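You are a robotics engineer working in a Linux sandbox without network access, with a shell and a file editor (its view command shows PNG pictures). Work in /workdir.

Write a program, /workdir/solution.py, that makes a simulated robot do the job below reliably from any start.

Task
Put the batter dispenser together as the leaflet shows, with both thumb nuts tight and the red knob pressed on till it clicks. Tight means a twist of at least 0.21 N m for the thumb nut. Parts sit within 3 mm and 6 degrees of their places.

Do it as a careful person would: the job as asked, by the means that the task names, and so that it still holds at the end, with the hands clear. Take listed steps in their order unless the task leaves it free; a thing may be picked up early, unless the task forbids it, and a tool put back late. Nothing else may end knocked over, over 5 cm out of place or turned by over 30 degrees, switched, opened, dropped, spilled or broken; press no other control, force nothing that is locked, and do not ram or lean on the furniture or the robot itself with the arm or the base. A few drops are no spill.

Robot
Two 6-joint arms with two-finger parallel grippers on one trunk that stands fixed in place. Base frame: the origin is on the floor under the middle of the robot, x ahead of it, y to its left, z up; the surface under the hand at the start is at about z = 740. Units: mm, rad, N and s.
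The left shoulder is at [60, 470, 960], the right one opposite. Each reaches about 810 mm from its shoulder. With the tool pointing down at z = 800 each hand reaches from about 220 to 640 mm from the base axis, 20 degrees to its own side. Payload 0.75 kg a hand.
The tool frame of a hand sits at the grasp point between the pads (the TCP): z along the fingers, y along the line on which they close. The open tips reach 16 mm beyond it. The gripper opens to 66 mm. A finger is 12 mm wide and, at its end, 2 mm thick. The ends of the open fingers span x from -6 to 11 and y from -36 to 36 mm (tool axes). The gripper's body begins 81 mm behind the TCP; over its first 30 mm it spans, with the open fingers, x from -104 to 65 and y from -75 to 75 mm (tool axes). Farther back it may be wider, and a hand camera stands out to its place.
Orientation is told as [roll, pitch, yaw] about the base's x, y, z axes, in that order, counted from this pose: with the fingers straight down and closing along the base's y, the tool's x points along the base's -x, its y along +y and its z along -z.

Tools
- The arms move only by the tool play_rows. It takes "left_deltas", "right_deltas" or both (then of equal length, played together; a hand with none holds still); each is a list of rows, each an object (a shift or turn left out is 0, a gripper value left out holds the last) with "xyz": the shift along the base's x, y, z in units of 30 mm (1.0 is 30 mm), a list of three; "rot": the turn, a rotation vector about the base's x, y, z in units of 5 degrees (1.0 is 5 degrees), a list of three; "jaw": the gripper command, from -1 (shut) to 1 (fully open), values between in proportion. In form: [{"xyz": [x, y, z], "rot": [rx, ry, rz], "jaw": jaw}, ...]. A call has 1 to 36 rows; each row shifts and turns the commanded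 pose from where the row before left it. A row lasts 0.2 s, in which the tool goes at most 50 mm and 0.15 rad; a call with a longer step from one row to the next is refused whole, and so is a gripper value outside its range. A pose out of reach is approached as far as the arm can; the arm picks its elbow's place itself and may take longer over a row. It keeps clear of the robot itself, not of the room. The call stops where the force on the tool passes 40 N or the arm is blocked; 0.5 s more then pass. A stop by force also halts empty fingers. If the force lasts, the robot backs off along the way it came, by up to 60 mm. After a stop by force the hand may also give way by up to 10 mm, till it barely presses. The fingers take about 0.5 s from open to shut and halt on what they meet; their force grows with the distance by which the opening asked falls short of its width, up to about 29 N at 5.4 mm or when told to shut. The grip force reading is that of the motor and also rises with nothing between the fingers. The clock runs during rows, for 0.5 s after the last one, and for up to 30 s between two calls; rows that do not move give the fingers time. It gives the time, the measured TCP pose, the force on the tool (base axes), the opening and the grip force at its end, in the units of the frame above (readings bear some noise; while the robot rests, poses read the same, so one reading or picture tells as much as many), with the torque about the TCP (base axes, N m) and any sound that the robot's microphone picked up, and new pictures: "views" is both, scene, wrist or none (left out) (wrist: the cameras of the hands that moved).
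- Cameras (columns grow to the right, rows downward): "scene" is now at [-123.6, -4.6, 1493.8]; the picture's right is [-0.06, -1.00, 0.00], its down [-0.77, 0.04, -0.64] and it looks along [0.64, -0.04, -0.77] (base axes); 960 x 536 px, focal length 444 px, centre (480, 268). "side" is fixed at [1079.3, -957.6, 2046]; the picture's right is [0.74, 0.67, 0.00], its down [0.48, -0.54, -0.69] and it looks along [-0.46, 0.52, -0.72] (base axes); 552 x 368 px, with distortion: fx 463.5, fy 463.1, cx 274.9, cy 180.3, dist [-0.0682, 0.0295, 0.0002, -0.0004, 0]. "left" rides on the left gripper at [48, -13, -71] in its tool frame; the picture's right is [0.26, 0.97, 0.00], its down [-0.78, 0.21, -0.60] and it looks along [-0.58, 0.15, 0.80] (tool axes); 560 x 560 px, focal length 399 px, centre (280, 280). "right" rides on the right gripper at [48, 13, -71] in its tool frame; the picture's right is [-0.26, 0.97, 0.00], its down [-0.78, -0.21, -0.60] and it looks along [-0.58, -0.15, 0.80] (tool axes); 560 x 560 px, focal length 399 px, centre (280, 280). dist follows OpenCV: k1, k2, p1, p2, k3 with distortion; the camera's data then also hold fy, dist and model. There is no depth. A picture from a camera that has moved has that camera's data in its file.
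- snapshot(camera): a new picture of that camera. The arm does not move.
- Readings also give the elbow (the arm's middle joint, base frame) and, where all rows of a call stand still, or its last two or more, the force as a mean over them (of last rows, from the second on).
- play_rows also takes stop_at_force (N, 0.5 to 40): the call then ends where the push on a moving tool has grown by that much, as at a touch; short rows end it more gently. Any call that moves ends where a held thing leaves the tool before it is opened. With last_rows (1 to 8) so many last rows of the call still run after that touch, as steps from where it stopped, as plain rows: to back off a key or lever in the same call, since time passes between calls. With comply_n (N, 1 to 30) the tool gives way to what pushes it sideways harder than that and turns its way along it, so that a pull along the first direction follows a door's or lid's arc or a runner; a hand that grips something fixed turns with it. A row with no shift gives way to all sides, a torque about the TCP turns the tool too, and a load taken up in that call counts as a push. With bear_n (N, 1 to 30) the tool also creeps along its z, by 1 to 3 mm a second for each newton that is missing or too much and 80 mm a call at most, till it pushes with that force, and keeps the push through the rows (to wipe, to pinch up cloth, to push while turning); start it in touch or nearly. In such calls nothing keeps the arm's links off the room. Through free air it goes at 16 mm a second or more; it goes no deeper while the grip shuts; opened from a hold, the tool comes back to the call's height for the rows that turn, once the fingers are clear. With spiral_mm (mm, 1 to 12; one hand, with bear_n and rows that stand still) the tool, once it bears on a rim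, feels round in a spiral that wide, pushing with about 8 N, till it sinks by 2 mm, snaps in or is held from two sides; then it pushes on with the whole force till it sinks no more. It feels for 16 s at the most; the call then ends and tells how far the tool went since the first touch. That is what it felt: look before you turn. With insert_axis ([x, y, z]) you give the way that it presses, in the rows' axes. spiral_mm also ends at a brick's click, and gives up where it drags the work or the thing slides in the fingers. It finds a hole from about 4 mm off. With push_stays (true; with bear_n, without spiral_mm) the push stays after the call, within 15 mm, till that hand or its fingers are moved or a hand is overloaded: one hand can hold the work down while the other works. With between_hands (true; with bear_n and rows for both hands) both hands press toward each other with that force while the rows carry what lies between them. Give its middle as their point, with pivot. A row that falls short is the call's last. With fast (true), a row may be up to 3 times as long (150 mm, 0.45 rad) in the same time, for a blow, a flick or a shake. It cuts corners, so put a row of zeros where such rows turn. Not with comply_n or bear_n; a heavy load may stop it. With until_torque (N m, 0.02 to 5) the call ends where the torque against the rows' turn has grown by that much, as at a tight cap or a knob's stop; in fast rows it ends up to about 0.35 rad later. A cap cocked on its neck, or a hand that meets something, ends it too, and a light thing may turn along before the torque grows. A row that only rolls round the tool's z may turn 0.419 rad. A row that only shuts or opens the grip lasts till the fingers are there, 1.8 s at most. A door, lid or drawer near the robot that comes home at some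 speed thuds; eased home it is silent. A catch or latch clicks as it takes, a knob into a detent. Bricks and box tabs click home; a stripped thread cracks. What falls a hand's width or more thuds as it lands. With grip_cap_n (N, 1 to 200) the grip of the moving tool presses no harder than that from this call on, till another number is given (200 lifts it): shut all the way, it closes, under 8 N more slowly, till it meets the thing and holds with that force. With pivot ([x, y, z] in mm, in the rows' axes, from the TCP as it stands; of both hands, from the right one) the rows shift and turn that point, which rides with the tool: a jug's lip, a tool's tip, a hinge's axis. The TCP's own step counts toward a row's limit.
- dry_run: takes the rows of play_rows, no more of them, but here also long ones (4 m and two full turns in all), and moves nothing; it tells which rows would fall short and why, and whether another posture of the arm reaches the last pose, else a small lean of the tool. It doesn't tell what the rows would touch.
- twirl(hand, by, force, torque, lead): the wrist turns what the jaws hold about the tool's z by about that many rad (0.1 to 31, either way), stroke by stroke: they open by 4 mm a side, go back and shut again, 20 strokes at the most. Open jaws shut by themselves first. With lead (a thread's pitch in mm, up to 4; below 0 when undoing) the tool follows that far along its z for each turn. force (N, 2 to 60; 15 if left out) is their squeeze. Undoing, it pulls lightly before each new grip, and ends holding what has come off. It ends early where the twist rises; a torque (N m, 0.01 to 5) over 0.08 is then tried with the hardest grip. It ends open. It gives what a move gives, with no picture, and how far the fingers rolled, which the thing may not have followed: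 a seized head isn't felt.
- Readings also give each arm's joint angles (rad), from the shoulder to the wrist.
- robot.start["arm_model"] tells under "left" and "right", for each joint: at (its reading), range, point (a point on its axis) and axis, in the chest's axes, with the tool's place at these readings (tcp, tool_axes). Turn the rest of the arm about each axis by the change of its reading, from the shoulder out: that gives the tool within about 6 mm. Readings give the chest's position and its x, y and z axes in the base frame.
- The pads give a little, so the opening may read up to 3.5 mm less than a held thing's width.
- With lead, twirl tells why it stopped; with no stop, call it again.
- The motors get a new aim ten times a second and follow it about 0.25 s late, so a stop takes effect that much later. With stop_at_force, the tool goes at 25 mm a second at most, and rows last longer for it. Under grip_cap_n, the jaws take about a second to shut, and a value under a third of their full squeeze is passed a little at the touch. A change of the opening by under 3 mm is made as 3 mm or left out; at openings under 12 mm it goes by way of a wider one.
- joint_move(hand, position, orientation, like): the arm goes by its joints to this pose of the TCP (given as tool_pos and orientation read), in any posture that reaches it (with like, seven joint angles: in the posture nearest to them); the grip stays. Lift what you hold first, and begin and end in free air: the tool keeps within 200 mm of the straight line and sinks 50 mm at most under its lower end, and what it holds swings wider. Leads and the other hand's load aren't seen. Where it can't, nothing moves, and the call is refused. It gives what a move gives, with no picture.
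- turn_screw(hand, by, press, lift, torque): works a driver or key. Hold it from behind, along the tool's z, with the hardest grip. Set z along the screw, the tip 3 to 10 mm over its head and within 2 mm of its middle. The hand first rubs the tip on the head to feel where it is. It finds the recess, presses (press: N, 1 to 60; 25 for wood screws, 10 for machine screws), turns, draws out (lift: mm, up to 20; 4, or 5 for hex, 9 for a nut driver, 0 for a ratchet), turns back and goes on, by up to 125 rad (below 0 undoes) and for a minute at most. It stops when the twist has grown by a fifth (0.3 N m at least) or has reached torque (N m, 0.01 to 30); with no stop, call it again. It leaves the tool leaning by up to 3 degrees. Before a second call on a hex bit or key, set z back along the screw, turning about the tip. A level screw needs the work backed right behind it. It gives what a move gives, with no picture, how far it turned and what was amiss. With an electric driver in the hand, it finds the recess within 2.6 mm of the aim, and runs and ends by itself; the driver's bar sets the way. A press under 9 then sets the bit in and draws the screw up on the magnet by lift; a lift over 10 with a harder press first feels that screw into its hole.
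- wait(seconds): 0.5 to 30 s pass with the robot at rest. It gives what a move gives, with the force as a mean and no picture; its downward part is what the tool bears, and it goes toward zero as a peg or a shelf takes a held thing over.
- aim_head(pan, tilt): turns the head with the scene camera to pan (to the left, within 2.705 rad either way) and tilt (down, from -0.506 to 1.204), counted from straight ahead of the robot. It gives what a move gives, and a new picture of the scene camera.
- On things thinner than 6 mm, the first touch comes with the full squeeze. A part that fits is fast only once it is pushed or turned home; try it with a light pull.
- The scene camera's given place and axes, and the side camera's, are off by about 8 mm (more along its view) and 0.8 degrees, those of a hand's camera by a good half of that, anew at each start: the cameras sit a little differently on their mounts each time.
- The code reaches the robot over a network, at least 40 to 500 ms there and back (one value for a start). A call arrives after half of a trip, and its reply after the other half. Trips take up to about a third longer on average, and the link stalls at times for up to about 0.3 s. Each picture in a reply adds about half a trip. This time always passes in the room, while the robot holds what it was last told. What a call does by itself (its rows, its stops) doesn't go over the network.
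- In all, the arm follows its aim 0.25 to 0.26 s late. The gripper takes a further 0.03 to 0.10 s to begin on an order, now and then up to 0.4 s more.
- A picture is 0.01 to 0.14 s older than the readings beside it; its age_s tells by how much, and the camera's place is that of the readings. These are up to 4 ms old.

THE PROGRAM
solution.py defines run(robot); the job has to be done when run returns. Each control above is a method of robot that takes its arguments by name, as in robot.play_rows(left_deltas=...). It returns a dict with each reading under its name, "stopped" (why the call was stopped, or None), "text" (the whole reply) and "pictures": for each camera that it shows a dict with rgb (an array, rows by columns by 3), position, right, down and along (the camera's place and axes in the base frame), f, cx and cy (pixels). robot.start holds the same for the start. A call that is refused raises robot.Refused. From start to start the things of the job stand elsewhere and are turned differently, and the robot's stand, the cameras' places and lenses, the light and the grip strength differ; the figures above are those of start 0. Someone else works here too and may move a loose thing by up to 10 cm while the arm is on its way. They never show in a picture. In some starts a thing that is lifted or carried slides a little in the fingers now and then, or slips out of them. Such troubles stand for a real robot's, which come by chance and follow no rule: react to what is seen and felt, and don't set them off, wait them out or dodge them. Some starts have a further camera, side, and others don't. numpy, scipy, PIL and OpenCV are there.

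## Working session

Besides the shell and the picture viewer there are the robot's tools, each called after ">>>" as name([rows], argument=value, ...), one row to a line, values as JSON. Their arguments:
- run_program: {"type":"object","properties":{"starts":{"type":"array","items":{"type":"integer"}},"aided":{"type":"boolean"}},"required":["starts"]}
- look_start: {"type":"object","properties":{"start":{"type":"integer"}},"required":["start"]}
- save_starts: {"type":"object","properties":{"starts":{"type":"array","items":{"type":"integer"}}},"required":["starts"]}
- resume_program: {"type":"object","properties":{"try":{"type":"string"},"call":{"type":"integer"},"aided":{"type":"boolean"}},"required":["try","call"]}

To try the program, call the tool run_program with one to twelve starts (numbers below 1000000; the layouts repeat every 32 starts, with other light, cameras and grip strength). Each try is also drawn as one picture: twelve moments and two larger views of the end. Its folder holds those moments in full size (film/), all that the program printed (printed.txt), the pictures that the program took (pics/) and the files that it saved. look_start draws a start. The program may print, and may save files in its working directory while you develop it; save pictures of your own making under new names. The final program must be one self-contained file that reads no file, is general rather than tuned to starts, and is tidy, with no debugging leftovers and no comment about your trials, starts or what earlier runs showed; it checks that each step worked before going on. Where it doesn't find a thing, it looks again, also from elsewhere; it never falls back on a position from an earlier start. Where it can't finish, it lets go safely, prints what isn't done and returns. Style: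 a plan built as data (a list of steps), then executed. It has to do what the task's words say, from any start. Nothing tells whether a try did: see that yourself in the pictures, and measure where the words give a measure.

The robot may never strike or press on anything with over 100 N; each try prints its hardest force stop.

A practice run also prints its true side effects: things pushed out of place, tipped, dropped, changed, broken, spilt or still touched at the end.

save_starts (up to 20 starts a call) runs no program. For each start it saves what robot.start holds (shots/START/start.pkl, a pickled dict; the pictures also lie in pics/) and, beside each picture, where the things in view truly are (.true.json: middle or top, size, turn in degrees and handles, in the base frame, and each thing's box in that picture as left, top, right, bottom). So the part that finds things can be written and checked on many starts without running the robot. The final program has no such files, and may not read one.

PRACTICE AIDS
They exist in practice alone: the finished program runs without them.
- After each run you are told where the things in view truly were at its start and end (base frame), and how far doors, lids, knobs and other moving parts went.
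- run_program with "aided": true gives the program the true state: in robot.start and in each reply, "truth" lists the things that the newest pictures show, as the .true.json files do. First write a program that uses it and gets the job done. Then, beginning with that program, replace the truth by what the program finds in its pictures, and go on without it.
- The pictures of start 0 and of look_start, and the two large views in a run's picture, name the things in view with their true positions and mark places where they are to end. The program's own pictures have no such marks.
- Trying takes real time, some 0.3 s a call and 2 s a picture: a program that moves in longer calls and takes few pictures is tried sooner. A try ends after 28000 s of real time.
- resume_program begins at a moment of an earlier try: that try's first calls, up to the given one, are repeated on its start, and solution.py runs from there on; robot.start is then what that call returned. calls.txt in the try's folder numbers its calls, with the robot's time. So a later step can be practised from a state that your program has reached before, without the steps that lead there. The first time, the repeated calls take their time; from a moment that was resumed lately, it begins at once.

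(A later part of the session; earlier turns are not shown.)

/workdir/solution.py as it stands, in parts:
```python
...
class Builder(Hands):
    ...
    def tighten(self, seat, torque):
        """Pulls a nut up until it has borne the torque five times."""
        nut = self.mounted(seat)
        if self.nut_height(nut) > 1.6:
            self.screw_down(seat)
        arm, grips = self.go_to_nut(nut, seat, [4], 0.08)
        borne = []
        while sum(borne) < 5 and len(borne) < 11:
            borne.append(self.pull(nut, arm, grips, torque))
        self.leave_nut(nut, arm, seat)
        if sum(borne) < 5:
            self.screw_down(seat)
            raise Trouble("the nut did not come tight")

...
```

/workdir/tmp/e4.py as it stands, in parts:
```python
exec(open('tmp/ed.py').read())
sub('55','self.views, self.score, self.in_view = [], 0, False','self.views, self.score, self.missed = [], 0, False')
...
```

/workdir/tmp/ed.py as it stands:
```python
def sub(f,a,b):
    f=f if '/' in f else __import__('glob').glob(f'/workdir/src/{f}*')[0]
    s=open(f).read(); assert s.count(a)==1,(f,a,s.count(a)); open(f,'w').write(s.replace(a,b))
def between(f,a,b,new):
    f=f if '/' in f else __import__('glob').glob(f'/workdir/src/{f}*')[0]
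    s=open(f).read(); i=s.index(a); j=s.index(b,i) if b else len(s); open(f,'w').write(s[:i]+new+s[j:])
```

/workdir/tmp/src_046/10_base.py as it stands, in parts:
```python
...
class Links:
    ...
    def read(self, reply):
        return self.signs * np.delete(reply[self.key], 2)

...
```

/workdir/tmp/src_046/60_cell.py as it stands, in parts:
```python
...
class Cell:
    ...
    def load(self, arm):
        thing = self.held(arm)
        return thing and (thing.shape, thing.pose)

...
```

>>> run_program(starts=[227,228,231,233,235,236,239,241,243,246,248,250], aided=true)

```text
start 227: the program ran to its end; ended at 2913 s after 1048 calls; force stops 0; side effects: none; picture: runs/046_start227/film.png
truly, at the start (base frame, mm): dispenser base middle [504.0, 14.0, 759.0], turned -88.0 degrees; drip catcher middle [388.0, 251.0, 761.0], turned 40.0 degrees; square post middle [580.0, -145.0, 829.0], turned -90.0 degrees; square post middle [580.0, -220.0, 829.0], turned -90.0 degrees; batter funnel middle [555.0, 235.0, 800.0], turned -90.0 degrees; valve rod middle [485.0, -220.0, 815.0], turned -90.0 degrees; coil spring middle [536.0, -290.0, 755.0], turned 170.0 degrees; portion ring middle [315.0, -23.0, 749.0], turned 81.0 degrees; bridge bar middle [360.0, 25.0, 754.0], turned -90.0 degrees; thumb nut middle [305.0, 88.0, 748.0], turned 104.0 degrees; thumb nut middle [303.0, 36.0, 748.0], turned -98.0 degrees; lift knob middle [536.0, -173.0, 759.0], turned 94.0 degrees; batter dispenser leaflet middle [741.0, 25.0, 873.0], turned -90.0 degrees; number ball middle [365.0, 415.0, 762.0], turned -90.0 degrees; number ball middle [420.0, 442.0, 762.0], turned -90.0 degrees
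truly, at the end (base frame, mm): dispenser base middle [505.0, 14.0, 759.0], turned -89.0 degrees; drip catcher middle [504.0, 12.0, 767.0], turned -52.0 degrees; square post middle [503.0, 92.0, 835.0], turned 0.0 degrees; square post middle [507.0, -64.0, 835.0], turned -90.0 degrees; batter funnel middle [505.0, 13.0, 846.0], turned -89.0 degrees; valve rod middle [506.0, 13.0, 863.0], turned -28.0 degrees; coil spring middle [506.0, 13.0, 883.0], turned 142.0 degrees; portion ring middle [505.0, 12.0, 877.0], turned 52.0 degrees; bridge bar middle [505.0, 13.0, 903.0], turned -88.0 degrees; thumb nut middle [503.0, 92.0, 915.0], turned 45.0 degrees; thumb nut middle [507.0, -64.0, 915.0], turned -163.0 degrees; lift knob middle [506.0, 13.0, 930.0], turned 63.0 degrees; number ball middle [365.0, 415.0, 762.0], turned -90.0 degrees; number ball middle [365.0, 470.0, 762.0], turned -90.0 degrees; number ball middle [420.0, 442.0, 762.0], turned -90.0 degrees; number ball middle [365.0, 525.0, 762.0], turned -90.0 degrees
The dispenser is put together.
calls 1048 cpu 259 MB 521 heard ['snap']

start 228: the program ran to its end; ended at 3018 s after 1147 calls; force stops 0; side effects: none; picture: runs/046_start228/film.png
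truly, at the start (base frame, mm): dispenser base middle [513.0, 50.0, 759.0], turned 9.0 degrees; drip catcher middle [321.0, 256.0, 760.0], turned 152.0 degrees; square post middle [580.0, -95.0, 829.0], turned -90.0 degrees; square post middle [580.0, -170.0, 829.0], turned -90.0 degrees; batter funnel middle [555.0, 285.0, 800.0], turned -90.0 degrees; valve rod middle [485.0, -170.0, 815.0], turned -90.0 degrees; coil spring middle [426.0, -242.0, 755.0], turned -155.0 degrees; portion ring middle [528.0, -225.0, 754.0], turned -28.0 degrees; bridge bar middle [376.0, 73.0, 754.0], turned -89.0 degrees; thumb nut middle [375.0, 396.0, 748.0], turned -61.0 degrees; thumb nut middle [457.0, 258.0, 756.0], turned 169.0 degrees; lift knob middle [493.0, -115.0, 759.0], turned -17.0 degrees; number ball middle [365.0, 465.0, 762.0], turned -90.0 degrees
truly, at the end (base frame, mm): dispenser base middle [513.0, 52.0, 759.0], turned 10.0 degrees; drip catcher middle [514.0, 51.0, 767.0], turned -63.0 degrees; square post middle [436.0, 39.0, 835.0], turned -82.0 degrees; batter funnel middle [512.0, 52.0, 846.0], turned -170.0 degrees; valve rod middle [513.0, 52.0, 863.0], turned -138.0 degrees; portion ring middle [512.0, 52.0, 877.0], turned 98.0 degrees; bridge bar middle [513.0, 53.0, 903.0], turned 10.0 degrees; thumb nut middle [436.0, 39.0, 915.0], turned 114.0 degrees; thumb nut middle [590.0, 65.0, 915.0], turned 36.0 degrees; lift knob middle [513.0, 52.0, 930.0], turned -68.0 degrees; number ball middle [365.0, 520.0, 762.0], turned -90.0 degrees; number ball middle [365.0, 575.0, 762.0], turned -90.0 degrees; upper globe half middle [560.0, 505.0, 785.0], turned -90.0 degrees; hand wheel middle [360.0, 730.0, 765.0], turned -90.0 degrees
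The dispenser is put together.
calls 1147 cpu 274 MB 421 heard ['snap']

start 231: the program ran to its end; ended at 2822 s after 1014 calls; force stops 0; side effects: none; picture: runs/046_start231/film.png
truly, at the start (base frame, mm): dispenser base middle [390.0, 75.0, 759.0], turned -90.0 degrees; drip catcher middle [281.0, 394.0, 753.0], turned 6.0 degrees; square post middle [480.0, -95.0, 829.0], turned -90.0 degrees; square post middle [480.0, -170.0, 829.0], turned -90.0 degrees; batter funnel middle [455.0, 285.0, 800.0], turned -90.0 degrees; valve rod middle [385.0, -170.0, 815.0], turned -90.0 degrees; coil spring middle [486.0, 22.0, 755.0], turned -69.0 degrees; portion ring middle [327.0, -116.0, 757.0], turned -120.0 degrees; bridge bar middle [278.0, 77.0, 754.0], turned -95.0 degrees; thumb nut middle [331.0, 257.0, 756.0], turned 100.0 degrees; thumb nut middle [487.0, 132.0, 748.0], turned 127.0 degrees; lift knob middle [215.0, -197.0, 756.0], turned -67.0 degrees; upper globe half middle [460.0, 505.0, 785.0], turned -90.0 degrees; number ball middle [320.0, 492.0, 762.0], turned -90.0 degrees; number ball middle [265.0, 465.0, 762.0], turned -90.0 degrees; batter dispenser leaflet middle [637.0, 57.0, 873.0], turned -90.0 degrees
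truly, at the end (base frame, mm): dispenser base middle [390.0, 75.0, 759.0], turned -90.0 degrees; drip catcher middle [391.0, 74.0, 767.0], turned 51.0 degrees; square post middle [390.0, 153.0, 835.0], turned -1.0 degrees; square post middle [389.0, -4.0, 835.0], turned -2.0 degrees; batter funnel middle [390.0, 75.0, 846.0], turned -90.0 degrees; valve rod middle [390.0, 75.0, 863.0], turned -105.0 degrees; coil spring middle [389.0, 76.0, 883.0], turned -113.0 degrees; portion ring middle [389.0, 75.0, 877.0], turned -90.0 degrees; bridge bar middle [390.0, 75.0, 903.0], turned -90.0 degrees; thumb nut middle [390.0, 153.0, 915.0], turned 11.0 degrees; thumb nut middle [389.0, -4.0, 915.0], turned 102.0 degrees; lift knob middle [390.0, 75.0, 930.0], turned 172.0 degrees; number ball middle [265.0, 465.0, 762.0], turned -90.0 degrees; number ball middle [320.0, 492.0, 762.0], turned -90.0 degrees; number ball middle [265.0, 520.0, 762.0], turned -90.0 degrees; number ball middle [320.0, 547.0, 762.0], turned -90.0 degrees
The dispenser is put together.
calls 1014 cpu 277 MB 446 heard ['snap']

start 233: the program ran to its end; ended at 3085 s after 1133 calls; force stops 0; side effects: none; picture: runs/046_start233/film.png
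truly, at the start (base frame, mm): dispenser base middle [499.0, -45.0, 759.0], turned -171.0 degrees; drip catcher middle [316.0, 274.0, 758.0], turned 77.0 degrees; square post middle [580.0, -195.0, 829.0], turned -90.0 degrees; square post middle [580.0, -270.0, 829.0], turned -90.0 degrees; batter funnel middle [555.0, 185.0, 800.0], turned -90.0 degrees; valve rod middle [485.0, -270.0, 815.0], turned -90.0 degrees; coil spring middle [565.0, -324.0, 755.0], turned -81.0 degrees; portion ring middle [403.0, -220.0, 757.0], turned 123.0 degrees; bridge bar middle [351.0, -22.0, 754.0], turned -92.0 degrees; thumb nut middle [390.0, 150.0, 756.0], turned 175.0 degrees; thumb nut middle [284.0, 15.0, 748.0], turned 127.0 degrees; lift knob middle [310.0, -150.0, 755.0], turned 152.0 degrees; number ball middle [365.0, 365.0, 762.0], turned -90.0 degrees
truly, at the end (base frame, mm): dispenser base middle [499.0, -45.0, 759.0], turned -171.0 degrees; drip catcher middle [501.0, -46.0, 767.0], turned -123.0 degrees; square post middle [576.0, -33.0, 835.0], turned -82.0 degrees; square post middle [422.0, -58.0, 835.0], turned -83.0 degrees; batter funnel middle [499.0, -45.0, 846.0], turned -171.0 degrees; valve rod middle [500.0, -45.0, 863.0], turned -96.0 degrees; coil spring middle [500.0, -45.0, 883.0], turned -128.0 degrees; portion ring middle [500.0, -45.0, 877.0], turned -156.0 degrees; bridge bar middle [499.0, -45.0, 903.0], turned -171.0 degrees; thumb nut middle [576.0, -33.0, 915.0], turned 28.0 degrees; thumb nut middle [422.0, -58.0, 915.0], turned -21.0 degrees; lift knob middle [500.0, -45.0, 930.0], turned 13.0 degrees; number ball middle [365.0, 420.0, 762.0], turned -90.0 degrees; number ball middle [365.0, 365.0, 762.0], turned -90.0 degrees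; number ball middle [365.0, 475.0, 762.0], turned -90.0 degrees; number ball middle [420.0, 393.0, 762.0], turned -90.0 degrees
The dispenser is put together.
calls 1133 cpu 275 MB 422 heard ['snap']

start 235: the program ran to its end; ended at 2854 s after 1016 calls; force stops 0; side effects: none; picture: runs/046_start235/film.png
truly, at the start (base frame, mm): dispenser base middle [468.0, 25.0, 759.0], turned -84.0 degrees; drip catcher middle [397.0, 206.0, 761.0], turned -73.0 degrees; square post middle [530.0, -145.0, 829.0], turned -90.0 degrees; square post middle [530.0, -220.0, 829.0], turned -90.0 degrees; batter funnel middle [505.0, 235.0, 800.0], turned -90.0 degrees; valve rod middle [435.0, -220.0, 815.0], turned -90.0 degrees; coil spring middle [368.0, -131.0, 763.0], turned 68.0 degrees; portion ring middle [450.0, -277.0, 753.0], turned 144.0 degrees; bridge bar middle [336.0, 32.0, 751.0], turned -90.0 degrees; thumb nut middle [251.0, 67.0, 748.0], turned 6.0 degrees; thumb nut middle [288.0, 345.0, 748.0], turned -88.0 degrees; lift knob middle [272.0, -73.0, 751.0], turned -113.0 degrees
truly, at the end (base frame, mm): dispenser base middle [468.0, 26.0, 759.0], turned -84.0 degrees; drip catcher middle [468.0, 25.0, 767.0], turned -127.0 degrees; square post middle [460.0, 103.0, 835.0], turned 4.0 degrees; square post middle [475.0, -52.0, 835.0], turned -86.0 degrees; batter funnel middle [468.0, 25.0, 846.0], turned -85.0 degrees; valve rod middle [468.0, 25.0, 863.0], turned 5.0 degrees; portion ring middle [470.0, 24.0, 877.0], turned -80.0 degrees; bridge bar middle [468.0, 25.0, 903.0], turned -85.0 degrees; thumb nut middle [475.0, -52.0, 915.0], turned -81.0 degrees; thumb nut middle [460.0, 103.0, 915.0], turned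 132.0 degrees; lift knob middle [468.0, 25.0, 930.0], turned -89.0 degrees; number ball middle [315.0, 415.0, 762.0], turned -90.0 degrees; number ball middle [315.0, 470.0, 762.0], turned -90.0 degrees; number ball middle [370.0, 442.0, 762.0], turned -90.0 degrees; number ball middle [315.0, 525.0, 762.0], turned -90.0 degrees; upper globe half middle [510.0, 455.0, 785.0], turned -90.0 degrees
Trying to lay the bar over the rod and the studs: the left arm does not reach.
The dispenser is put together.
calls 1016 cpu 288 MB 529 heard ['snap']

start 236: the program ran to its end; ended at 3163 s after 1234 calls; force stops 0; side effects: none; picture: runs/046_start236/film.png
truly, at the start (base frame, mm): dispenser base middle [498.0, -37.0, 759.0], turned -88.0 degrees; drip catcher middle [309.0, 159.0, 758.0], turned -4.0 degrees; square post middle [580.0, -195.0, 829.0], turned -90.0 degrees; square post middle [580.0, -270.0, 829.0], turned -90.0 degrees; batter funnel middle [514.0, 240.0, 800.0], turned 1.0 degrees; valve rod middle [485.0, -270.0, 815.0], turned -90.0 degrees; coil spring middle [304.0, -114.0, 755.0], turned -52.0 degrees; portion ring middle [426.0, 111.0, 757.0], turned 17.0 degrees; bridge bar middle [365.0, -19.0, 754.0], turned -89.0 degrees; thumb nut middle [323.0, 299.0, 748.0], turned -62.0 degrees; thumb nut middle [597.0, -14.0, 748.0], turned -135.0 degrees; lift knob middle [384.0, -202.0, 759.0], turned 5.0 degrees; number ball middle [365.0, 365.0, 762.0], turned -90.0 degrees; number ball middle [420.0, 392.0, 762.0], turned -90.0 degrees; number ball middle [365.0, 420.0, 762.0], turned -90.0 degrees; batter dispenser leaflet middle [742.0, -36.0, 873.0], turned -91.0 degrees
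truly, at the end (base frame, mm): dispenser base middle [498.0, -37.0, 759.0], turned -88.0 degrees; drip catcher middle [498.0, -39.0, 767.0], turned 117.0 degrees; square post middle [495.0, 41.0, 835.0], turned 0.0 degrees; square post middle [500.0, -115.0, 835.0], turned -89.0 degrees; batter funnel middle [498.0, -38.0, 846.0], turned -88.0 degrees; valve rod middle [498.0, -37.0, 863.0], turned -102.0 degrees; coil spring middle [497.0, -37.0, 883.0], turned -11.0 degrees; portion ring middle [498.0, -36.0, 877.0], turned 19.0 degrees; bridge bar middle [498.0, -38.0, 903.0], turned -88.0 degrees; thumb nut middle [495.0, 41.0, 915.0], turned 112.0 degrees; thumb nut middle [500.0, -115.0, 915.0], turned -20.0 degrees; lift knob middle [498.0, -37.0, 930.0], turned 68.0 degrees; number ball middle [365.0, 420.0, 762.0], turned -90.0 degrees; number ball middle [365.0, 365.0, 762.0], turned -90.0 degrees; number ball middle [365.0, 475.0, 762.0], turned -90.0 degrees; number ball middle [420.0, 392.0, 762.0], turned -90.0 degrees
Trying to tighten the first thumb nut: the nut did not come tight.
The dispenser is put together.
calls 1234 cpu 279 MB 457 heard ['snap']

start 239: the program ran to its end; ended at 2888 s after 1040 calls; force stops 0; side effects: none; picture: runs/046_start239/film.png
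truly, at the start (base frame, mm): dispenser base middle [461.0, 15.0, 759.0], turned 92.0 degrees; drip catcher middle [374.0, 321.0, 760.0], turned 70.0 degrees; square post middle [530.0, -145.0, 829.0], turned -90.0 degrees; square post middle [530.0, -220.0, 829.0], turned -90.0 degrees; batter funnel middle [505.0, 235.0, 800.0], turned -90.0 degrees; valve rod middle [435.0, -220.0, 815.0], turned -90.0 degrees; coil spring middle [497.0, -158.0, 763.0], turned 7.0 degrees; portion ring middle [294.0, -274.0, 754.0], turned 78.0 degrees; bridge bar middle [296.0, 32.0, 754.0], turned -87.0 degrees; thumb nut middle [413.0, 195.0, 756.0], turned -89.0 degrees; thumb nut middle [367.0, 80.0, 748.0], turned 36.0 degrees; lift knob middle [334.0, -221.0, 759.0], turned 6.0 degrees; number ball middle [315.0, 415.0, 762.0], turned -90.0 degrees; number ball middle [370.0, 442.0, 762.0], turned -90.0 degrees; upper globe half middle [510.0, 455.0, 785.0], turned -90.0 degrees; number ball middle [315.0, 470.0, 762.0], turned -90.0 degrees
truly, at the end (base frame, mm): dispenser base middle [460.0, 14.0, 759.0], turned 91.0 degrees; drip catcher middle [462.0, 13.0, 767.0], turned -49.0 degrees; square post middle [460.0, 92.0, 835.0], turned -1.0 degrees; square post middle [461.0, -64.0, 835.0], turned 0.0 degrees; batter funnel middle [460.0, 14.0, 846.0], turned -90.0 degrees; valve rod middle [460.0, 14.0, 863.0], turned -121.0 degrees; portion ring middle [460.0, 12.0, 877.0], turned -141.0 degrees; bridge bar middle [461.0, 14.0, 903.0], turned -90.0 degrees; thumb nut middle [460.0, 92.0, 915.0], turned -177.0 degrees; thumb nut middle [461.0, -64.0, 915.0], turned 4.0 degrees; lift knob middle [460.0, 14.0, 930.0], turned -69.0 degrees; number ball middle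 [315.0, 415.0, 762.0], turned -90.0 degrees; number ball middle [315.0, 470.0, 762.0], turned -90.0 degrees; number ball middle [370.0, 442.0, 762.0], turned -90.0 degrees; number ball middle [315.0, 525.0, 762.0], turned -90.0 degrees; number ball middle [370.0, 497.0, 762.0], turned -90.0 degrees
The dispenser is put together.
calls 1040 cpu 274 MB 451 heard ['snap']

start 241: the program ran to its end; ended at 2970 s after 1114 calls; force stops 0; side effects: none; picture: runs/046_start241/film.png
truly, at the start (base frame, mm): dispenser base middle [556.0, -38.0, 759.0], turned 90.0 degrees; drip catcher middle [437.0, 67.0, 753.0], turned 176.0 degrees; square post middle [580.0, -195.0, 829.0], turned -90.0 degrees; square post middle [580.0, -270.0, 829.0], turned -90.0 degrees; batter funnel middle [555.0, 185.0, 800.0], turned -90.0 degrees; valve rod middle [485.0, -270.0, 815.0], turned -90.0 degrees; coil spring middle [441.0, -77.0, 755.0], turned -81.0 degrees; portion ring middle [300.0, -335.0, 749.0], turned 174.0 degrees; bridge bar middle [358.0, -21.0, 754.0], turned -87.0 degrees; thumb nut middle [377.0, 298.0, 748.0], turned -98.0 degrees; thumb nut middle [304.0, -29.0, 748.0], turned 94.0 degrees; lift knob middle [417.0, -1.0, 751.0], turned -137.0 degrees; number ball middle [365.0, 365.0, 762.0], turned -90.0 degrees; number ball middle [420.0, 392.0, 762.0], turned -90.0 degrees; number ball middle [365.0, 420.0, 762.0], turned -90.0 degrees; number ball middle [420.0, 447.0, 762.0], turned -90.0 degrees
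truly, at the end (base frame, mm): dispenser base middle [556.0, -38.0, 759.0], turned 90.0 degrees; drip catcher middle [556.0, -37.0, 767.0], turned 157.0 degrees; square post middle [556.0, 40.0, 835.0], turned -1.0 degrees; square post middle [556.0, -116.0, 835.0], turned -92.0 degrees; batter funnel middle [555.0, -39.0, 846.0], turned -90.0 degrees; valve rod middle [555.0, -39.0, 863.0], turned 0.0 degrees; coil spring middle [554.0, -39.0, 883.0], turned -124.0 degrees; portion ring middle [554.0, -38.0, 877.0], turned -93.0 degrees; bridge bar middle [555.0, -39.0, 903.0], turned -90.0 degrees; thumb nut middle [556.0, 40.0, 915.0], turned 117.0 degrees; thumb nut middle [556.0, -116.0, 915.0], turned -5.0 degrees; lift knob middle [555.0, -39.0, 930.0], turned -110.0 degrees; number ball middle [365.0, 420.0, 762.0], turned -90.0 degrees; number ball middle [365.0, 365.0, 762.0], turned -90.0 degrees; number ball middle [365.0, 475.0, 762.0], turned -90.0 degrees; number ball middle [420.0, 392.0, 762.0], turned -90.0 degrees
The dispenser is put together.
calls 1114 cpu 264 MB 493 heard ['snap']

start 243: the program ran to its end; ended at 2862 s after 1013 calls; force stops 0; side effects: none; picture: runs/046_start243/film.png
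truly, at the start (base frame, mm): dispenser base middle [432.0, -84.0, 759.0], turned -86.0 degrees; drip catcher middle [403.0, 224.0, 759.0], turned 2.0 degrees; square post middle [530.0, -245.0, 829.0], turned -90.0 degrees; square post middle [530.0, -320.0, 829.0], turned -90.0 degrees; batter funnel middle [505.0, 135.0, 800.0], turned -90.0 degrees; valve rod middle [435.0, -320.0, 815.0], turned -90.0 degrees; coil spring middle [544.0, 10.0, 755.0], turned 73.0 degrees; portion ring middle [266.0, -341.0, 754.0], turned 17.0 degrees; bridge bar middle [283.0, -79.0, 752.0], turned -83.0 degrees; thumb nut middle [279.0, 253.0, 748.0], turned 66.0 degrees; thumb nut middle [328.0, 137.0, 756.0], turned -60.0 degrees; lift knob middle [320.0, -271.0, 759.0], turned -6.0 degrees; number ball middle [315.0, 315.0, 762.0], turned -90.0 degrees; batter dispenser leaflet middle [691.0, -75.0, 873.0], turned -90.0 degrees; number ball middle [370.0, 343.0, 762.0], turned -90.0 degrees; number ball middle [315.0, 370.0, 762.0], turned -90.0 degrees
truly, at the end (base frame, mm): dispenser base middle [432.0, -84.0, 759.0], turned -87.0 degrees; drip catcher middle [433.0, -84.0, 767.0], turned -108.0 degrees; square post middle [428.0, -6.0, 835.0], turned 3.0 degrees; square post middle [436.0, -161.0, 835.0], turned -88.0 degrees; batter funnel middle [432.0, -84.0, 846.0], turned -87.0 degrees; valve rod middle [433.0, -84.0, 863.0], turned -55.0 degrees; coil spring middle [433.0, -84.0, 883.0], turned 103.0 degrees; portion ring middle [432.0, -84.0, 877.0], turned 157.0 degrees; bridge bar middle [432.0, -84.0, 903.0], turned -87.0 degrees; thumb nut middle [428.0, -6.0, 915.0], turned 113.0 degrees; thumb nut middle [437.0, -161.0, 915.0], turned -131.0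 degrees; lift knob middle [433.0, -84.0, 930.0], turned -18.0 degrees; number ball middle [315.0, 425.0, 762.0], turned -90.0 degrees; number ball middle [315.0, 370.0, 762.0], turned -90.0 degrees; number ball middle [370.0, 398.0, 762.0], turned -90.0 degrees; number ball middle [315.0, 315.0, 762.0], turned -90.0 degrees
The dispenser is put together.
calls 1013 cpu 280 MB 489 heard ['snap']

start 246: the program ran to its end; ended at 2660 s after 988 calls; force stops 0; side effects: none; picture: runs/046_start246/film.png
truly, at the start (base frame, mm): dispenser base middle [413.0, 16.0, 759.0], turned -84.0 degrees; drip catcher middle [377.0, 356.0, 753.0], turned -17.0 degrees; square post middle [530.0, -145.0, 829.0], turned -90.0 degrees; square post middle [530.0, -220.0, 829.0], turned -90.0 degrees; batter funnel middle [505.0, 235.0, 800.0], turned -90.0 degrees; valve rod middle [435.0, -220.0, 815.0], turned -90.0 degrees; coil spring middle [556.0, 52.0, 755.0], turned 100.0 degrees; portion ring middle [251.0, -183.0, 749.0], turned -35.0 degrees; bridge bar middle [292.0, 19.0, 754.0], turned -88.0 degrees; thumb nut middle [396.0, 207.0, 756.0], turned -46.0 degrees; thumb nut middle [333.0, 204.0, 756.0], turned -120.0 degrees; lift knob middle [421.0, -273.0, 757.0], turned 12.0 degrees; number ball middle [315.0, 415.0, 762.0], turned -90.0 degrees; number ball middle [370.0, 443.0, 762.0], turned -90.0 degrees; number ball middle [315.0, 470.0, 762.0], turned -90.0 degrees; batter dispenser leaflet middle [691.0, 25.0, 873.0], turned -90.0 degrees
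truly, at the end (base frame, mm): dispenser base middle [412.0, 14.0, 759.0], turned -86.0 degrees; drip catcher middle [413.0, 14.0, 767.0], turned -133.0 degrees; square post middle [406.0, 92.0, 835.0], turned 3.0 degrees; square post middle [418.0, -63.0, 835.0], turned -87.0 degrees; batter funnel middle [412.0, 14.0, 846.0], turned -85.0 degrees; valve rod middle [413.0, 14.0, 863.0], turned -41.0 degrees; portion ring middle [415.0, 14.0, 877.0], turned -166.0 degrees; bridge bar middle [412.0, 14.0, 903.0], turned -85.0 degrees; thumb nut middle [418.0, -63.0, 915.0], turned -35.0 degrees; thumb nut middle [406.0, 92.0, 915.0], turned 91.0 degrees; lift knob middle [413.0, 14.0, 930.0], turned 154.0 degrees; number ball middle [315.0, 415.0, 762.0], turned -90.0 degrees; number ball middle [315.0, 470.0, 762.0], turned -90.0 degrees; number ball middle [370.0, 498.0, 762.0], turned -90.0 degrees; number ball middle [315.0, 525.0, 762.0], turned -90.0 degrees; upper globe half middle [510.0, 455.0, 785.0], turned -90.0 degrees
The dispenser is put together.
calls 988 cpu 269 MB 517 heard ['snap']

start 248: the program ran to its end; ended at 2841 s after 1087 calls; force stops 0; side effects: none; picture: runs/046_start248/film.png
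truly, at the start (base frame, mm): dispenser base middle [540.0, -125.0, 759.0], turned -89.0 degrees; drip catcher middle [479.0, 46.0, 761.0], turned 131.0 degrees; square post middle [630.0, -295.0, 829.0], turned -90.0 degrees; square post middle [630.0, -370.0, 829.0], turned -90.0 degrees; batter funnel middle [612.0, 161.0, 800.0], turned 180.0 degrees; valve rod middle [535.0, -370.0, 815.0], turned -90.0 degrees; coil spring middle [439.0, -368.0, 763.0], turned 178.0 degrees; portion ring middle [355.0, -203.0, 749.0], turned -76.0 degrees; bridge bar middle [421.0, -118.0, 754.0], turned -97.0 degrees; thumb nut middle [351.0, 109.0, 748.0], turned -85.0 degrees; thumb nut middle [408.0, -257.0, 756.0], turned 151.0 degrees; lift knob middle [506.0, -292.0, 759.0], turned -180.0 degrees; number ball middle [415.0, 265.0, 762.0], turned -90.0 degrees; number ball middle [470.0, 293.0, 762.0], turned -90.0 degrees; number ball middle [415.0, 320.0, 762.0], turned -90.0 degrees; number ball middle [470.0, 348.0, 762.0], turned -90.0 degrees
truly, at the end (base frame, mm): dispenser base middle [540.0, -125.0, 759.0], turned -89.0 degrees; drip catcher middle [541.0, -125.0, 767.0], turned 146.0 degrees; square post middle [540.0, -47.0, 835.0], turned -90.0 degrees; square post middle [542.0, -203.0, 835.0], turned -90.0 degrees; batter funnel middle [541.0, -125.0, 846.0], turned 91.0 degrees; valve rod middle [541.0, -125.0, 863.0], turned -74.0 degrees; coil spring middle [541.0, -125.0, 883.0], turned 139.0 degrees; portion ring middle [542.0, -124.0, 877.0], turned -150.0 degrees; bridge bar middle [541.0, -125.0, 903.0], turned -90.0 degrees; thumb nut middle [540.0, -47.0, 915.0], turned -115.0 degrees; thumb nut middle [542.0, -203.0, 915.0], turned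 119.0 degrees; lift knob middle [541.0, -125.0, 930.0], turned 91.0 degrees; number ball middle [415.0, 375.0, 762.0], turned -90.0 degrees; number ball middle [415.0, 320.0, 762.0], turned -90.0 degrees; hand wheel middle [410.0, 530.0, 765.0], turned -90.0 degrees; number ball middle [470.0, 348.0, 762.0], turned -90.0 degrees
The dispenser is put together.
calls 1087 cpu 265 MB 362 heard ['snap']

start 250: the program ran to its end; ended at 2847 s after 1066 calls; force stops 0; side effects: none; picture: runs/046_start250/film.png
truly, at the start (base frame, mm): dispenser base middle [426.0, -27.0, 759.0], turned -98.0 degrees; drip catcher middle [346.0, 285.0, 757.0], turned 86.0 degrees; square post middle [480.0, -195.0, 829.0], turned -90.0 degrees; square post middle [480.0, -270.0, 829.0], turned -90.0 degrees; batter funnel middle [455.0, 185.0, 800.0], turned -90.0 degrees; valve rod middle [385.0, -270.0, 815.0], turned -90.0 degrees; coil spring middle [318.0, -250.0, 763.0], turned 2.0 degrees; portion ring middle [332.0, 112.0, 757.0], turned 150.0 degrees; bridge bar middle [302.0, -21.0, 744.0], turned -81.0 degrees; thumb nut middle [303.0, 215.0, 756.0], turned 174.0 degrees; thumb nut middle [386.0, -225.0, 756.0], turned -3.0 degrees; batter dispenser leaflet middle [639.0, -45.0, 873.0], turned -90.0 degrees; number ball middle [265.0, 365.0, 762.0], turned -90.0 degrees
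truly, at the end (base frame, mm): dispenser base middle [427.0, -30.0, 759.0], turned -100.0 degrees; drip catcher middle [428.0, -31.0, 767.0], turned -55.0 degrees; square post middle [441.0, 47.0, 835.0], turned -12.0 degrees; square post middle [413.0, -106.0, 835.0], turned -12.0 degrees; batter funnel middle [427.0, -30.0, 846.0], turned -100.0 degrees; valve rod middle [427.0, -29.0, 863.0], turned -99.0 degrees; coil spring middle [427.0, -30.0, 883.0], turned -66.0 degrees; portion ring middle [427.0, -31.0, 877.0], turned 110.0 degrees; bridge bar middle [427.0, -30.0, 903.0], turned -100.0 degrees; thumb nut middle [441.0, 47.0, 915.0], turned 61.0 degrees; thumb nut middle [413.0, -106.0, 915.0], turned -25.0 degrees; lift knob middle [427.0, -29.0, 930.0], turned 94.0 degrees; number ball middle [320.0, 392.0, 762.0], turned -90.0 degrees; number ball middle [265.0, 365.0, 762.0], turned -90.0 degrees; upper globe half middle [460.0, 405.0, 785.0], turned -90.0 degrees; hand wheel middle [260.0, 630.0, 765.0], turned -90.0 degrees
Trying to lay the bar over the rod and the studs: the bar slipped from the fingers.
Trying to lay the bar over the rod and the studs: the bar slipped from the fingers.
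The dispenser is put together.
calls 1066 cpu 298 MB 519 heard ['snap']
```

```bash
cd /workdir; python3 tmp/t8.py 'runs/046_*' | cut -c1-200; cat > tmp/t15.py <<'E'
import pickle,numpy as np,glob,sys,re
for r in sorted(glob.glob(sys.argv[1])):
    L=pickle.load(open(f'{r}/log.pkl','rb')); out=[]
    for m in re.finditer(r'\[(\d+)\] (ring off \[(.*?)\] \[(.*?)\] (\w)\w+ (\d)|pinched (\S+))',open(r+'/notes.txt').read()):
        if m[7]: out.append('P'+m[7]); continue
        T={}
        for d in L[:int(m[1])+1]:
            for t in d.get('truth') or []: T[t['name']]=np.array(t['centre'])
        b=T['dispenser base']
        out.append(f"{m[5]}{m[6]} m{np.array(m[3].split(),float).round(1)} t{(T['portion ring']-b)[:2]} rod{(T['valve rod']-b)[:2]}")
    print(r[-3:],' | '.join(out))
E
python3 tmp/t15.py 'runs/046_*'
```

```text
27 F26 z 357 |l10 29:37/6 33:38/6 36:38/6 41:38/6 46:35/6
27 F26 z 354 |r20 -74:5/1 -32:8/2 11:25/2 25:39/6 29:43/6 33:51/6 35:39/6
28 F26 z 352 |l40 40:39/8 43:25/8 47:31/8 50:42/8 54:41/8
28 F26 z 357 |l10 45:38/8 48:34/8 52:32/8 56:42/8 59:35/8
31 F26 z 355 |l0 18:33/7 27:40/7 32:37/7 38:39/7 43:44/7
31 F26 z 357 |r10 30:56/3 33:40/7 36:46/7 39:41/7 42:42/7
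33 F30 z 358 |r40 34:39/3 46:62/7 52:40/7 60:43/7 65:40/7
33 F30 z 355 |r10 18:31/3 36:57/3 42:52/7 46:49/7 50:45/7
35 F25 z 358 |l0 37:39/8 41:30/8 45:35/8 49:38/32 52:32/8
35 F25 z 358 |r10 18:31/8 24:44/8 27:41/8 29:34/8 31:32/8
36 F26 z 363 |l20 -316:5/0 -272:4/0 -229:6/0 -184:4/0 -142:5/0 -96:5/0 -53:4/0 -8:3/0 25:22/7 44:41/7 50:40/7 |l20 53:42/7 56:34/7 59:32/7 63:34/7 66:36/7
36 F26 z 476 |r10 65:36/7 71:44/7 74:41/7 78:36/7 81:31/7
39 F26 z 360 |l0 44:40/4 47:36/4 50:31/4 53:34/4 57:38/4
39 F26 z 353 |r10 17:35/4 22:30/11 38:36/4 43:39/4 47:40/4
41 F27 z 374 |l30 28:48/8 35:46/8 40:45/8 46:46/8 51:45/8
41 F27 z 416 |r20 33:48/8 37:42/8 41:44/8 45:52/8 49:48/8
43 F26 z 358 |r10 29:43/8 34:36/8 39:42/8 44:41/8 49:44/8
43 F26 z 357 |r0 31:44/8 35:45/8 39:47/8 41:43/8 44:39/8
46 F25 z 356 |l0 43:45/7 50:48/7 55:49/7 59:41/7 62:40/7
46 F25 z 359 |r0 39:37/7 44:40/7 47:35/14 51:40/7 54:40/7
48 F23 z 360 |r30 30:38/8 34:37/8 38:38/8 41:47/8 45:42/8
48 F23 z 358 |r0 18:40/8 23:41/8 26:42/15 29:38/8 32:39/8
50 F31 z 356 |l10 27:39/8 32:42/8 35:40/8 38:35/8 42:37/8
50 F31 z 357 |r0 41:47/8 45:47/8 48:40/19 52:46/8 55:47/12
227 l2 m[ 0.6 -0.7] t[ 0. -2.] rod[ 1. -1.]
228 l4 m[ 0.1 -0.3] t[-1.  0.] rod[0. 0.]
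231 l8 m[-0.5  1.9] t[0. 2.] rod[0. 0.] | P26.4 | l8 m[-0.9 -0.2] t[-1.  0.] rod[0. 0.]
233 r4 m[0.1 0.9] t[1. 0.] rod[1. 0.]
235 l8 m[0.3 2.6] t[0. 1.] rod[ 0. -1.] | P26.4 | l8 m[ 0.5 -0.9] t[ 2. -2.] rod[ 0. -1.]
236 r4 m[-0.   1.1] t[0. 1.] rod[0. 0.]
239 l9 m[-2.2  1.2] t[-1.  1.] rod[0. 0.] | P26.2 | l9 m[1.  1.3] t[2. 1.] rod[0. 0.] | P26.2 | l9 m[ 0.3 -1.4] t[ 0. -2.] rod[0. 0.]
241 r5 m[-2.1  0.3] t[-3. -1.] rod[-1. -1.] | P26.5 | r5 m[-0.9  0.9] t[-2.  0.] rod[-1. -1.]
243 r3 m[ 0.3 -0.9] t[0. 0.] rod[1. 0.]
246 l8 m[ 1.1 -0.1] t[3. 0.] rod[1. 0.]
248 r4 m[0.5 0.4] t[2. 1.] rod[1. 0.]
250 r3 m[2.2 0.8] t[2. 0.] rod[0. 1.] | P26.5 | r3 m[-1.  -0.6] t[ 0. -1.] rod[0. 1.]
```

```bash
cd /workdir; grep "TROUBLE\|STOPPED" runs/046_*/notes.txt | cut -c1-200; grep "pull\|stroke" runs/046_start236/notes.txt | cut -c1-210
```

```text
runs/046_start235/notes.txt:[360] TROUBLE the left arm does not reach
runs/046_start236/notes.txt:[1065] TROUBLE the nut did not come tight
runs/046_start250/notes.txt:[346] TROUBLE the bar slipped from the fingers
runs/046_start250/notes.txt:[370] TROUBLE the bar slipped from the fingers
[431] stroke left 9 40.0
[498] stroke left 9 40.0
[592] stroke right 9 10.0
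[656] stroke right 9 10.0
[714] stroke right 4 10.0
[734] pull 0.36 0.7 [13  9 21 17 17 19  6 21 18 26 31 28 39 36 35] [27.  27.  27.  27.  27.  26.6 26.6 26.3 26.3 26.3 26.3 26.3 26.3 26.3 26.3]
[753] pull 0.44 0.7 [16 10 27 31 29 44 48 34 27 20 24 22 10 14 22] [26.6 26.6 26.3 26.3 26.3 26.3 26.3 26.6 26.6 27.  27.  27.  26.6 26.6 26.3]
[772] pull 0.41 0.7 [17 21 15  2 17 28 41 47 32 28 22 24 14 12  8] [27.  27.  26.6 26.6 26.3 26.3 26.3 26.3 26.6 26.6 27.  27.  27.  26.6 26.6]
[793] pull 0.36 0.7 [31 20 24  8 10 17 31 36 43 33 34 32 24 19  7] [27.  27.  27.  26.6 26.6 26.3 26.3 26.3 26.3 26.6 26.6 27.  27.  27.  26.6]
[813] pull 0.31 0.7 [31 27 28 23 24 11 20 23 31 42 30 29 24 26 21] [26.6 27.  27.  27.  26.6 26.6 26.3 26.3 26.3 26.3 26.6 26.6 27.  27.  27. ]
[819] stroke left 4 20.0
[842] pull 0.05 0.0 [ 4 -2 -6  2  0  0  1  5 -3  4 -1 -1  3  2  7] [27. 27. 27. 27. 27. 27. 27. 27. 27. 27. 27. 27. 27. 27. 27.]
[861] pull 0.04 0.0 [-1  5  3  1  3  3 -2  4  1 -4  0 -5  3  1  2] [26.3 26.3 26.3 26.3 26.3 26.3 26.3 26.3 26.3 26.3 26.3 26.3 26.3 26.3 26.3]
[882] pull 0.06 0.0 [ 1 -3  3  2  2  3  4 -2  5  0  8 -1  5  1  6] [27. 27. 27. 27. 27. 27. 27. 27. 27. 27. 27. 27. 27. 27. 27.]
[902] pull 0.04 0.0 [ -1   5   4   1 -12  -8   1  -3   0  -5  -1   0   4   2   0] [26.3 26.3 26.3 26.3 26.3 26.3 26.3 26.3 26.3 26.3 26.3 26.3 26.3 26.3 26.3]
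[923] pull 0.05 0.0 [  1  -4   3   3   0   4 -10   2   0   1  -8   1   3   6   5] [27. 27. 27. 27. 27. 27. 27. 27. 27. 27. 27. 27. 27. 27. 27.]
[942] pull 0.05 0.0 [ 3  5 -2 -4  2 10 -2  4 -5  3  2  4  0 -5 -7] [26.3 26.3 26.3 26.3 26.3 26.3 26.3 26.3 26.3 26.3 26.3 26.3 26.3 26.3 26.3]
[961] pull 0.04 0.0 [ 2  4  2 -3 -2 -1 -2  4 -1  4  3 -7  3  7 -3] [27. 27. 27. 27. 27. 27. 27. 27. 27. 27. 27. 27. 27. 27. 27.]
[981] pull 0.03 0.0 [ 0 -2 -5  0  2 -2 -4 -1  0  3  9 -2  0 -3  0] [26.3 26.3 26.3 26.3 26.3 26.3 26.3 26.3 26.3 26.3 26.3 26.3 26.3 26.3 26.3]
[1002] pull 0.22 0.7 [-3  3 12  9 11  8 13  8  9  5 11 11 12 22 22] [27.  27.  27.  27.  27.  27.  27.  26.6 26.6 26.6 26.3 26.3 26.3 26.3 26.3]
[1021] pull 0.41 0.7 [18 11 10  5 22 34 24 26 30 41 39 43 41 38 31] [27.  26.6 26.6 26.6 26.3 26.3 26.3 26.3 26.3 26.3 26.3 26.6 26.6 26.6 26.6]
[1040] pull 0.4 0.7 [16 31 40 51 31 28 30 16 13 17 13 11 29 30 39] [26.3 26.3 26.3 26.6 26.6 26.6 27.  27.  27.  26.6 26.6 26.3 26.3 26.3 26.3]
[1049] stroke left 8 30.0
[1069] stroke left 4 20.0
[1090] pull 0.42 0.7 [15 17 19 28 42 43 27 34 26 17 16 16  5 19 27] [26.6 26.6 26.3 26.3 26.3 26.6 26.6 27.  27.  27.  27.  26.6 26.6 26.3 26.3]
[1110] pull 0.34 0.7 [18 15  5 23 25 33 47 34 25 24 21 12 14 11 19] [27.  26.6 26.6 26.3 26.3 26.3 26.6 26.6 26.6 27.  27.  27.  26.6 26.6 26.3]
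[1129] pull 0.32 0.7 [11 18 16  4 15 27 32 45 31 27 29 27 19 13  8] [27.  27.  26.6 26.6 26.3 26.3 26.3 26.6 26.6 26.6 27.  27.  27.  26.6 26.6]
[1150] pull 0.34 0.7 [23 20 16 14  2 16 25 34 46 28 27 25 21 19 11] [27.  27.  27.  26.6 26.6 26.6 26.3 26.3 26.3 26.6 26.6 27.  27.  27.  26.6]
[1170] pull 0.36 0.7 [27 30 23 22  7 11 12 29 32 43 36 32 35 19 22] [26.6 27.  27.  27.  26.6 26.6 26.3 26.3 26.3 26.3 26.6 26.6 27.  27.  27. ]
```

```bash
cd /workdir; python3 - <<'E'
exec(open('tmp/ed.py').read())
sub('80','borne the torque five times','borne the torque six times')
sub('80','while sum(borne) < 5 and len(borne) < 11:','while sum(borne) < 6 and len(borne) < 14:')
sub('80','if sum(borne) < 5:','if sum(borne) < 6:')
E
cat final.py; python3 final.py; wc solution.py; awk 'length>125{print FILENAME":"FNR": "length}' solution.py; sed -n 352,362p runs/046_start235/notes.txt | cut -c1-150; grep -n "^\[3[3-6][0-9]\]" runs/046_start235/notes.txt | grep -v agree | cut -c1-150
```

```text
"""Builds the tidy single file from src/: python3 final.py [out]"""
import ast,glob,re,sys
s='\n\n\n'.join(open(f).read().strip('\n') for f in sorted(glob.glob('/workdir/src/*.py')))+'\n'
s=s.replace('def note(*words):\n    pass\n\n\n','')
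s=re.sub(r'^ *note\(.*\)\n','',s,flags=re.M)
s=re.sub(r'\n{4,}','\n\n\n',s)
tree=ast.parse(s)
assert not re.search(r'\bnote\(|debug|\bshow\(|open\(',s)
names=[n.id for n in ast.walk(tree) if isinstance(n,ast.Name) and isinstance(n.ctx,ast.Load)]+[n.attr for n in ast.walk(tree) if isinstance(n,ast.Attribute) and isinstance(n.ctx,ast.Load)]
for f in ast.walk(tree):
    if isinstance(f,ast.FunctionDef):
        st={n.id for n in ast.walk(f) if isinstance(n,ast.Name) and isinstance(n.ctx,ast.Store)}|{a.arg for a in f.args.args}
        ld={n.id for n in ast.walk(f) if isinstance(n,ast.Name) and isinstance(n.ctx,ast.Load)}
        if st-ld-{'_','self'}: print('unused in',f.name,st-ld-{'_','self'})
        if f.name not in names and not f.name.startswith('__') and f.name!='run': print('never called',f.name)
for n in tree.body:
    for t in getattr(n,'targets',[]):
        for x in ast.walk(t):
            if isinstance(x,ast.Name) and x.id not in names: print('unused global',x.id)
    if isinstance(n,(ast.Import,ast.ImportFrom)):
        for a in n.names:
            if (a.asname or a.name) not in names: print('unused import',a.name)
for a in {n.attr for n in ast.walk(tree) if isinstance(n,ast.Attribute) and isinstance(n.ctx,ast.Store)}-set(names): print('attribute never read',a)
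print(s.count('\n'),'lines; longest',max(map(len,s.split('\n'))),'; over 125:',sum(len(l)>125 for l in s.split('\n')))
open(sys.argv[1] if len(sys.argv)>1 else '/workdir/solution.py','w').write(s)
2167 lines; longest 137 ; over 125: 13
  2167  13700 109702 solution.py
solution.py:307: 137
solution.py:426: 131
solution.py:639: 129
solution.py:721: 129
solution.py:1064: 131
solution.py:1117: 127
solution.py:1157: 126
solution.py:1358: 127
solution.py:1360: 127
solution.py:1440: 128
solution.py:1644: 131
solution.py:1869: 130
solution.py:2053: 130
[418] peck [-0.21  0.11 -3.91  0.01  0.01 -0.12] [-10.   11.1  -6.7]
[426]    agree left [ 0.45 -0.08 -0.04] 0.81 152
[426]    agree right [1.34 1.96 0.88] 0.72 138
[426]    agree right [1.71 0.83 0.58] 0.64 169
[426] refit base 1.0 [-0.08  0.1  -0.05 -0.    0.03 -0.07] 0.71 289
[426] refit nut 1.7 [ 0.16  1.65 -0.15  0.49  0.14  0.06] 0.63 393
[426]   lined [ 0.19  0.03  0.07  0.01  0.01 -0.05] [ 0.1   1.65 -0.2   0.55 -0.19  0.08]
[426] sits nut True [-0.34 -0.43 -0.25  0.03  0.15 -0.1 ]
[431]    agree left [-0.75  0.01 -0.14] 0.83 151
[431]    agree right [1.14 1.55 0.63] 0.74 144
[431] refit base 1.0 [-0.01  0.11 -0.03  0.01  0.   -0.04] 0.77 152
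271:[334] refit base 1.0 [ 0.02  0.03  0.    0.01 -0.02  0.04] 0.72 235
272:[334] refit spring 2.0 [ 0.18  0.13 -1.02 -0.3   1.11  0.02] 0.67 622
273:[334] refit ring 1.0 [ 0.75 -0.06  1.04  0.31 -0.48 -0.18] 0.68 484
274:[334]   lined [-0.27 -0.13 -0.75 -1.13  1.72  0.02] [ 0.18 -0.07 -0.4   0.25 -0.08 -0.15]
275:[336] hover [-0.04 -0.1   3.45 -0.04  0.05 -0.12]
276:[337] peck [-0.24 -0.48 -7.27 -0.34  0.23 -0.04] [-1.3 -1.8 -1.6]
277:[338] peck [ 1.59  1.05 -7.92  0.2  -0.38 -0.04] [6.3 6.7 1.3]
280:[342] refit base 1.0 [-0.02  0.01  0.03 -0.   -0.    0.02] 0.62 71
281:[342] refit rod 1.0 [ 0.13 -0.09 -0.02 -0.   -0.19 -0.  ] 0.7 277
282:[342] refit ring 1.7 [-1.   -0.82 -0.59 -0.13  1.87  0.08] 0.75 309
283:[342]   lined [-0.16 -0.09  0.12  0.17 -0.17 -0.  ] [ 0.31 -0.62 -0.48 -0.2   0.42  0.15]
284:[342] sits ring True [ 0.6   1.25  8.7  -1.36  1.96 -0.1 ]
287:[346] refit base 1.0 [-0.06  0.07 -0.01 -0.    0.01  0.01] 0.73 112
288:[346] refit rod 1.0 [ 0.4   0.12  0.03 -0.19  0.04  0.  ] 0.67 272
289:[346] refit ring 3.4 [ 1.51  1.33 -1.74 -1.04 -0.78  0.  ] 0.87 360
290:[346]   lined [-0.19  0.    0.37  0.16 -0.05 -0.  ] [-0.23 -0.17  0.32  0.09 -0.05  0.  ]
291:[346] sits ring True [ 1.12  0.8  -0.56 -0.96 -0.84 -0.01]
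292:[346] DONE put the red ring on the rod
293:[346] carry bar right 12.13 [-23.56   3.64  16.69] 51.84
294:[346] relay bar 19.86 left [310. -25. 750.  90.   0.] 6
295:[351] refit bar 2.0 [-0.43 -0.24 -0.62 -0.17  0.56 -0.2 ] 0.9 177
296:[356] gripped bar 25.1 [ 2.9   0.33  2.13 -0.42 -0.19  0.39]
297:[358] refit bar 1.0 [-0.69  0.79  0.38 -0.41  0.84 -0.58] 0.85 140
298:[360] refit bar 4.0 [ 1.52  0.21  1.25 -0.62 -9.23 -0.97] 0.87 135
299:[360] TROUBLE the left arm does not reach
303:[367] refit base 1.0 [ 0.05  0.02 -0.02 -0.   -0.01  0.  ] 0.66 230
304:[367] refit rod 1.0 [-0.14  0.01  0.04 -0.1   0.3   0.  ] 0.57 209
305:[367] refit bar 1.0 [ 0.74  0.76  1.01  0.3  -3.55  0.34] 0.82 566
306:[367]   lined [-0.13 -0.1   0.31 -0.2   0.07  0.  ] [ 0.02  0.58 -0.33  0.23 -0.04  0.31]
```

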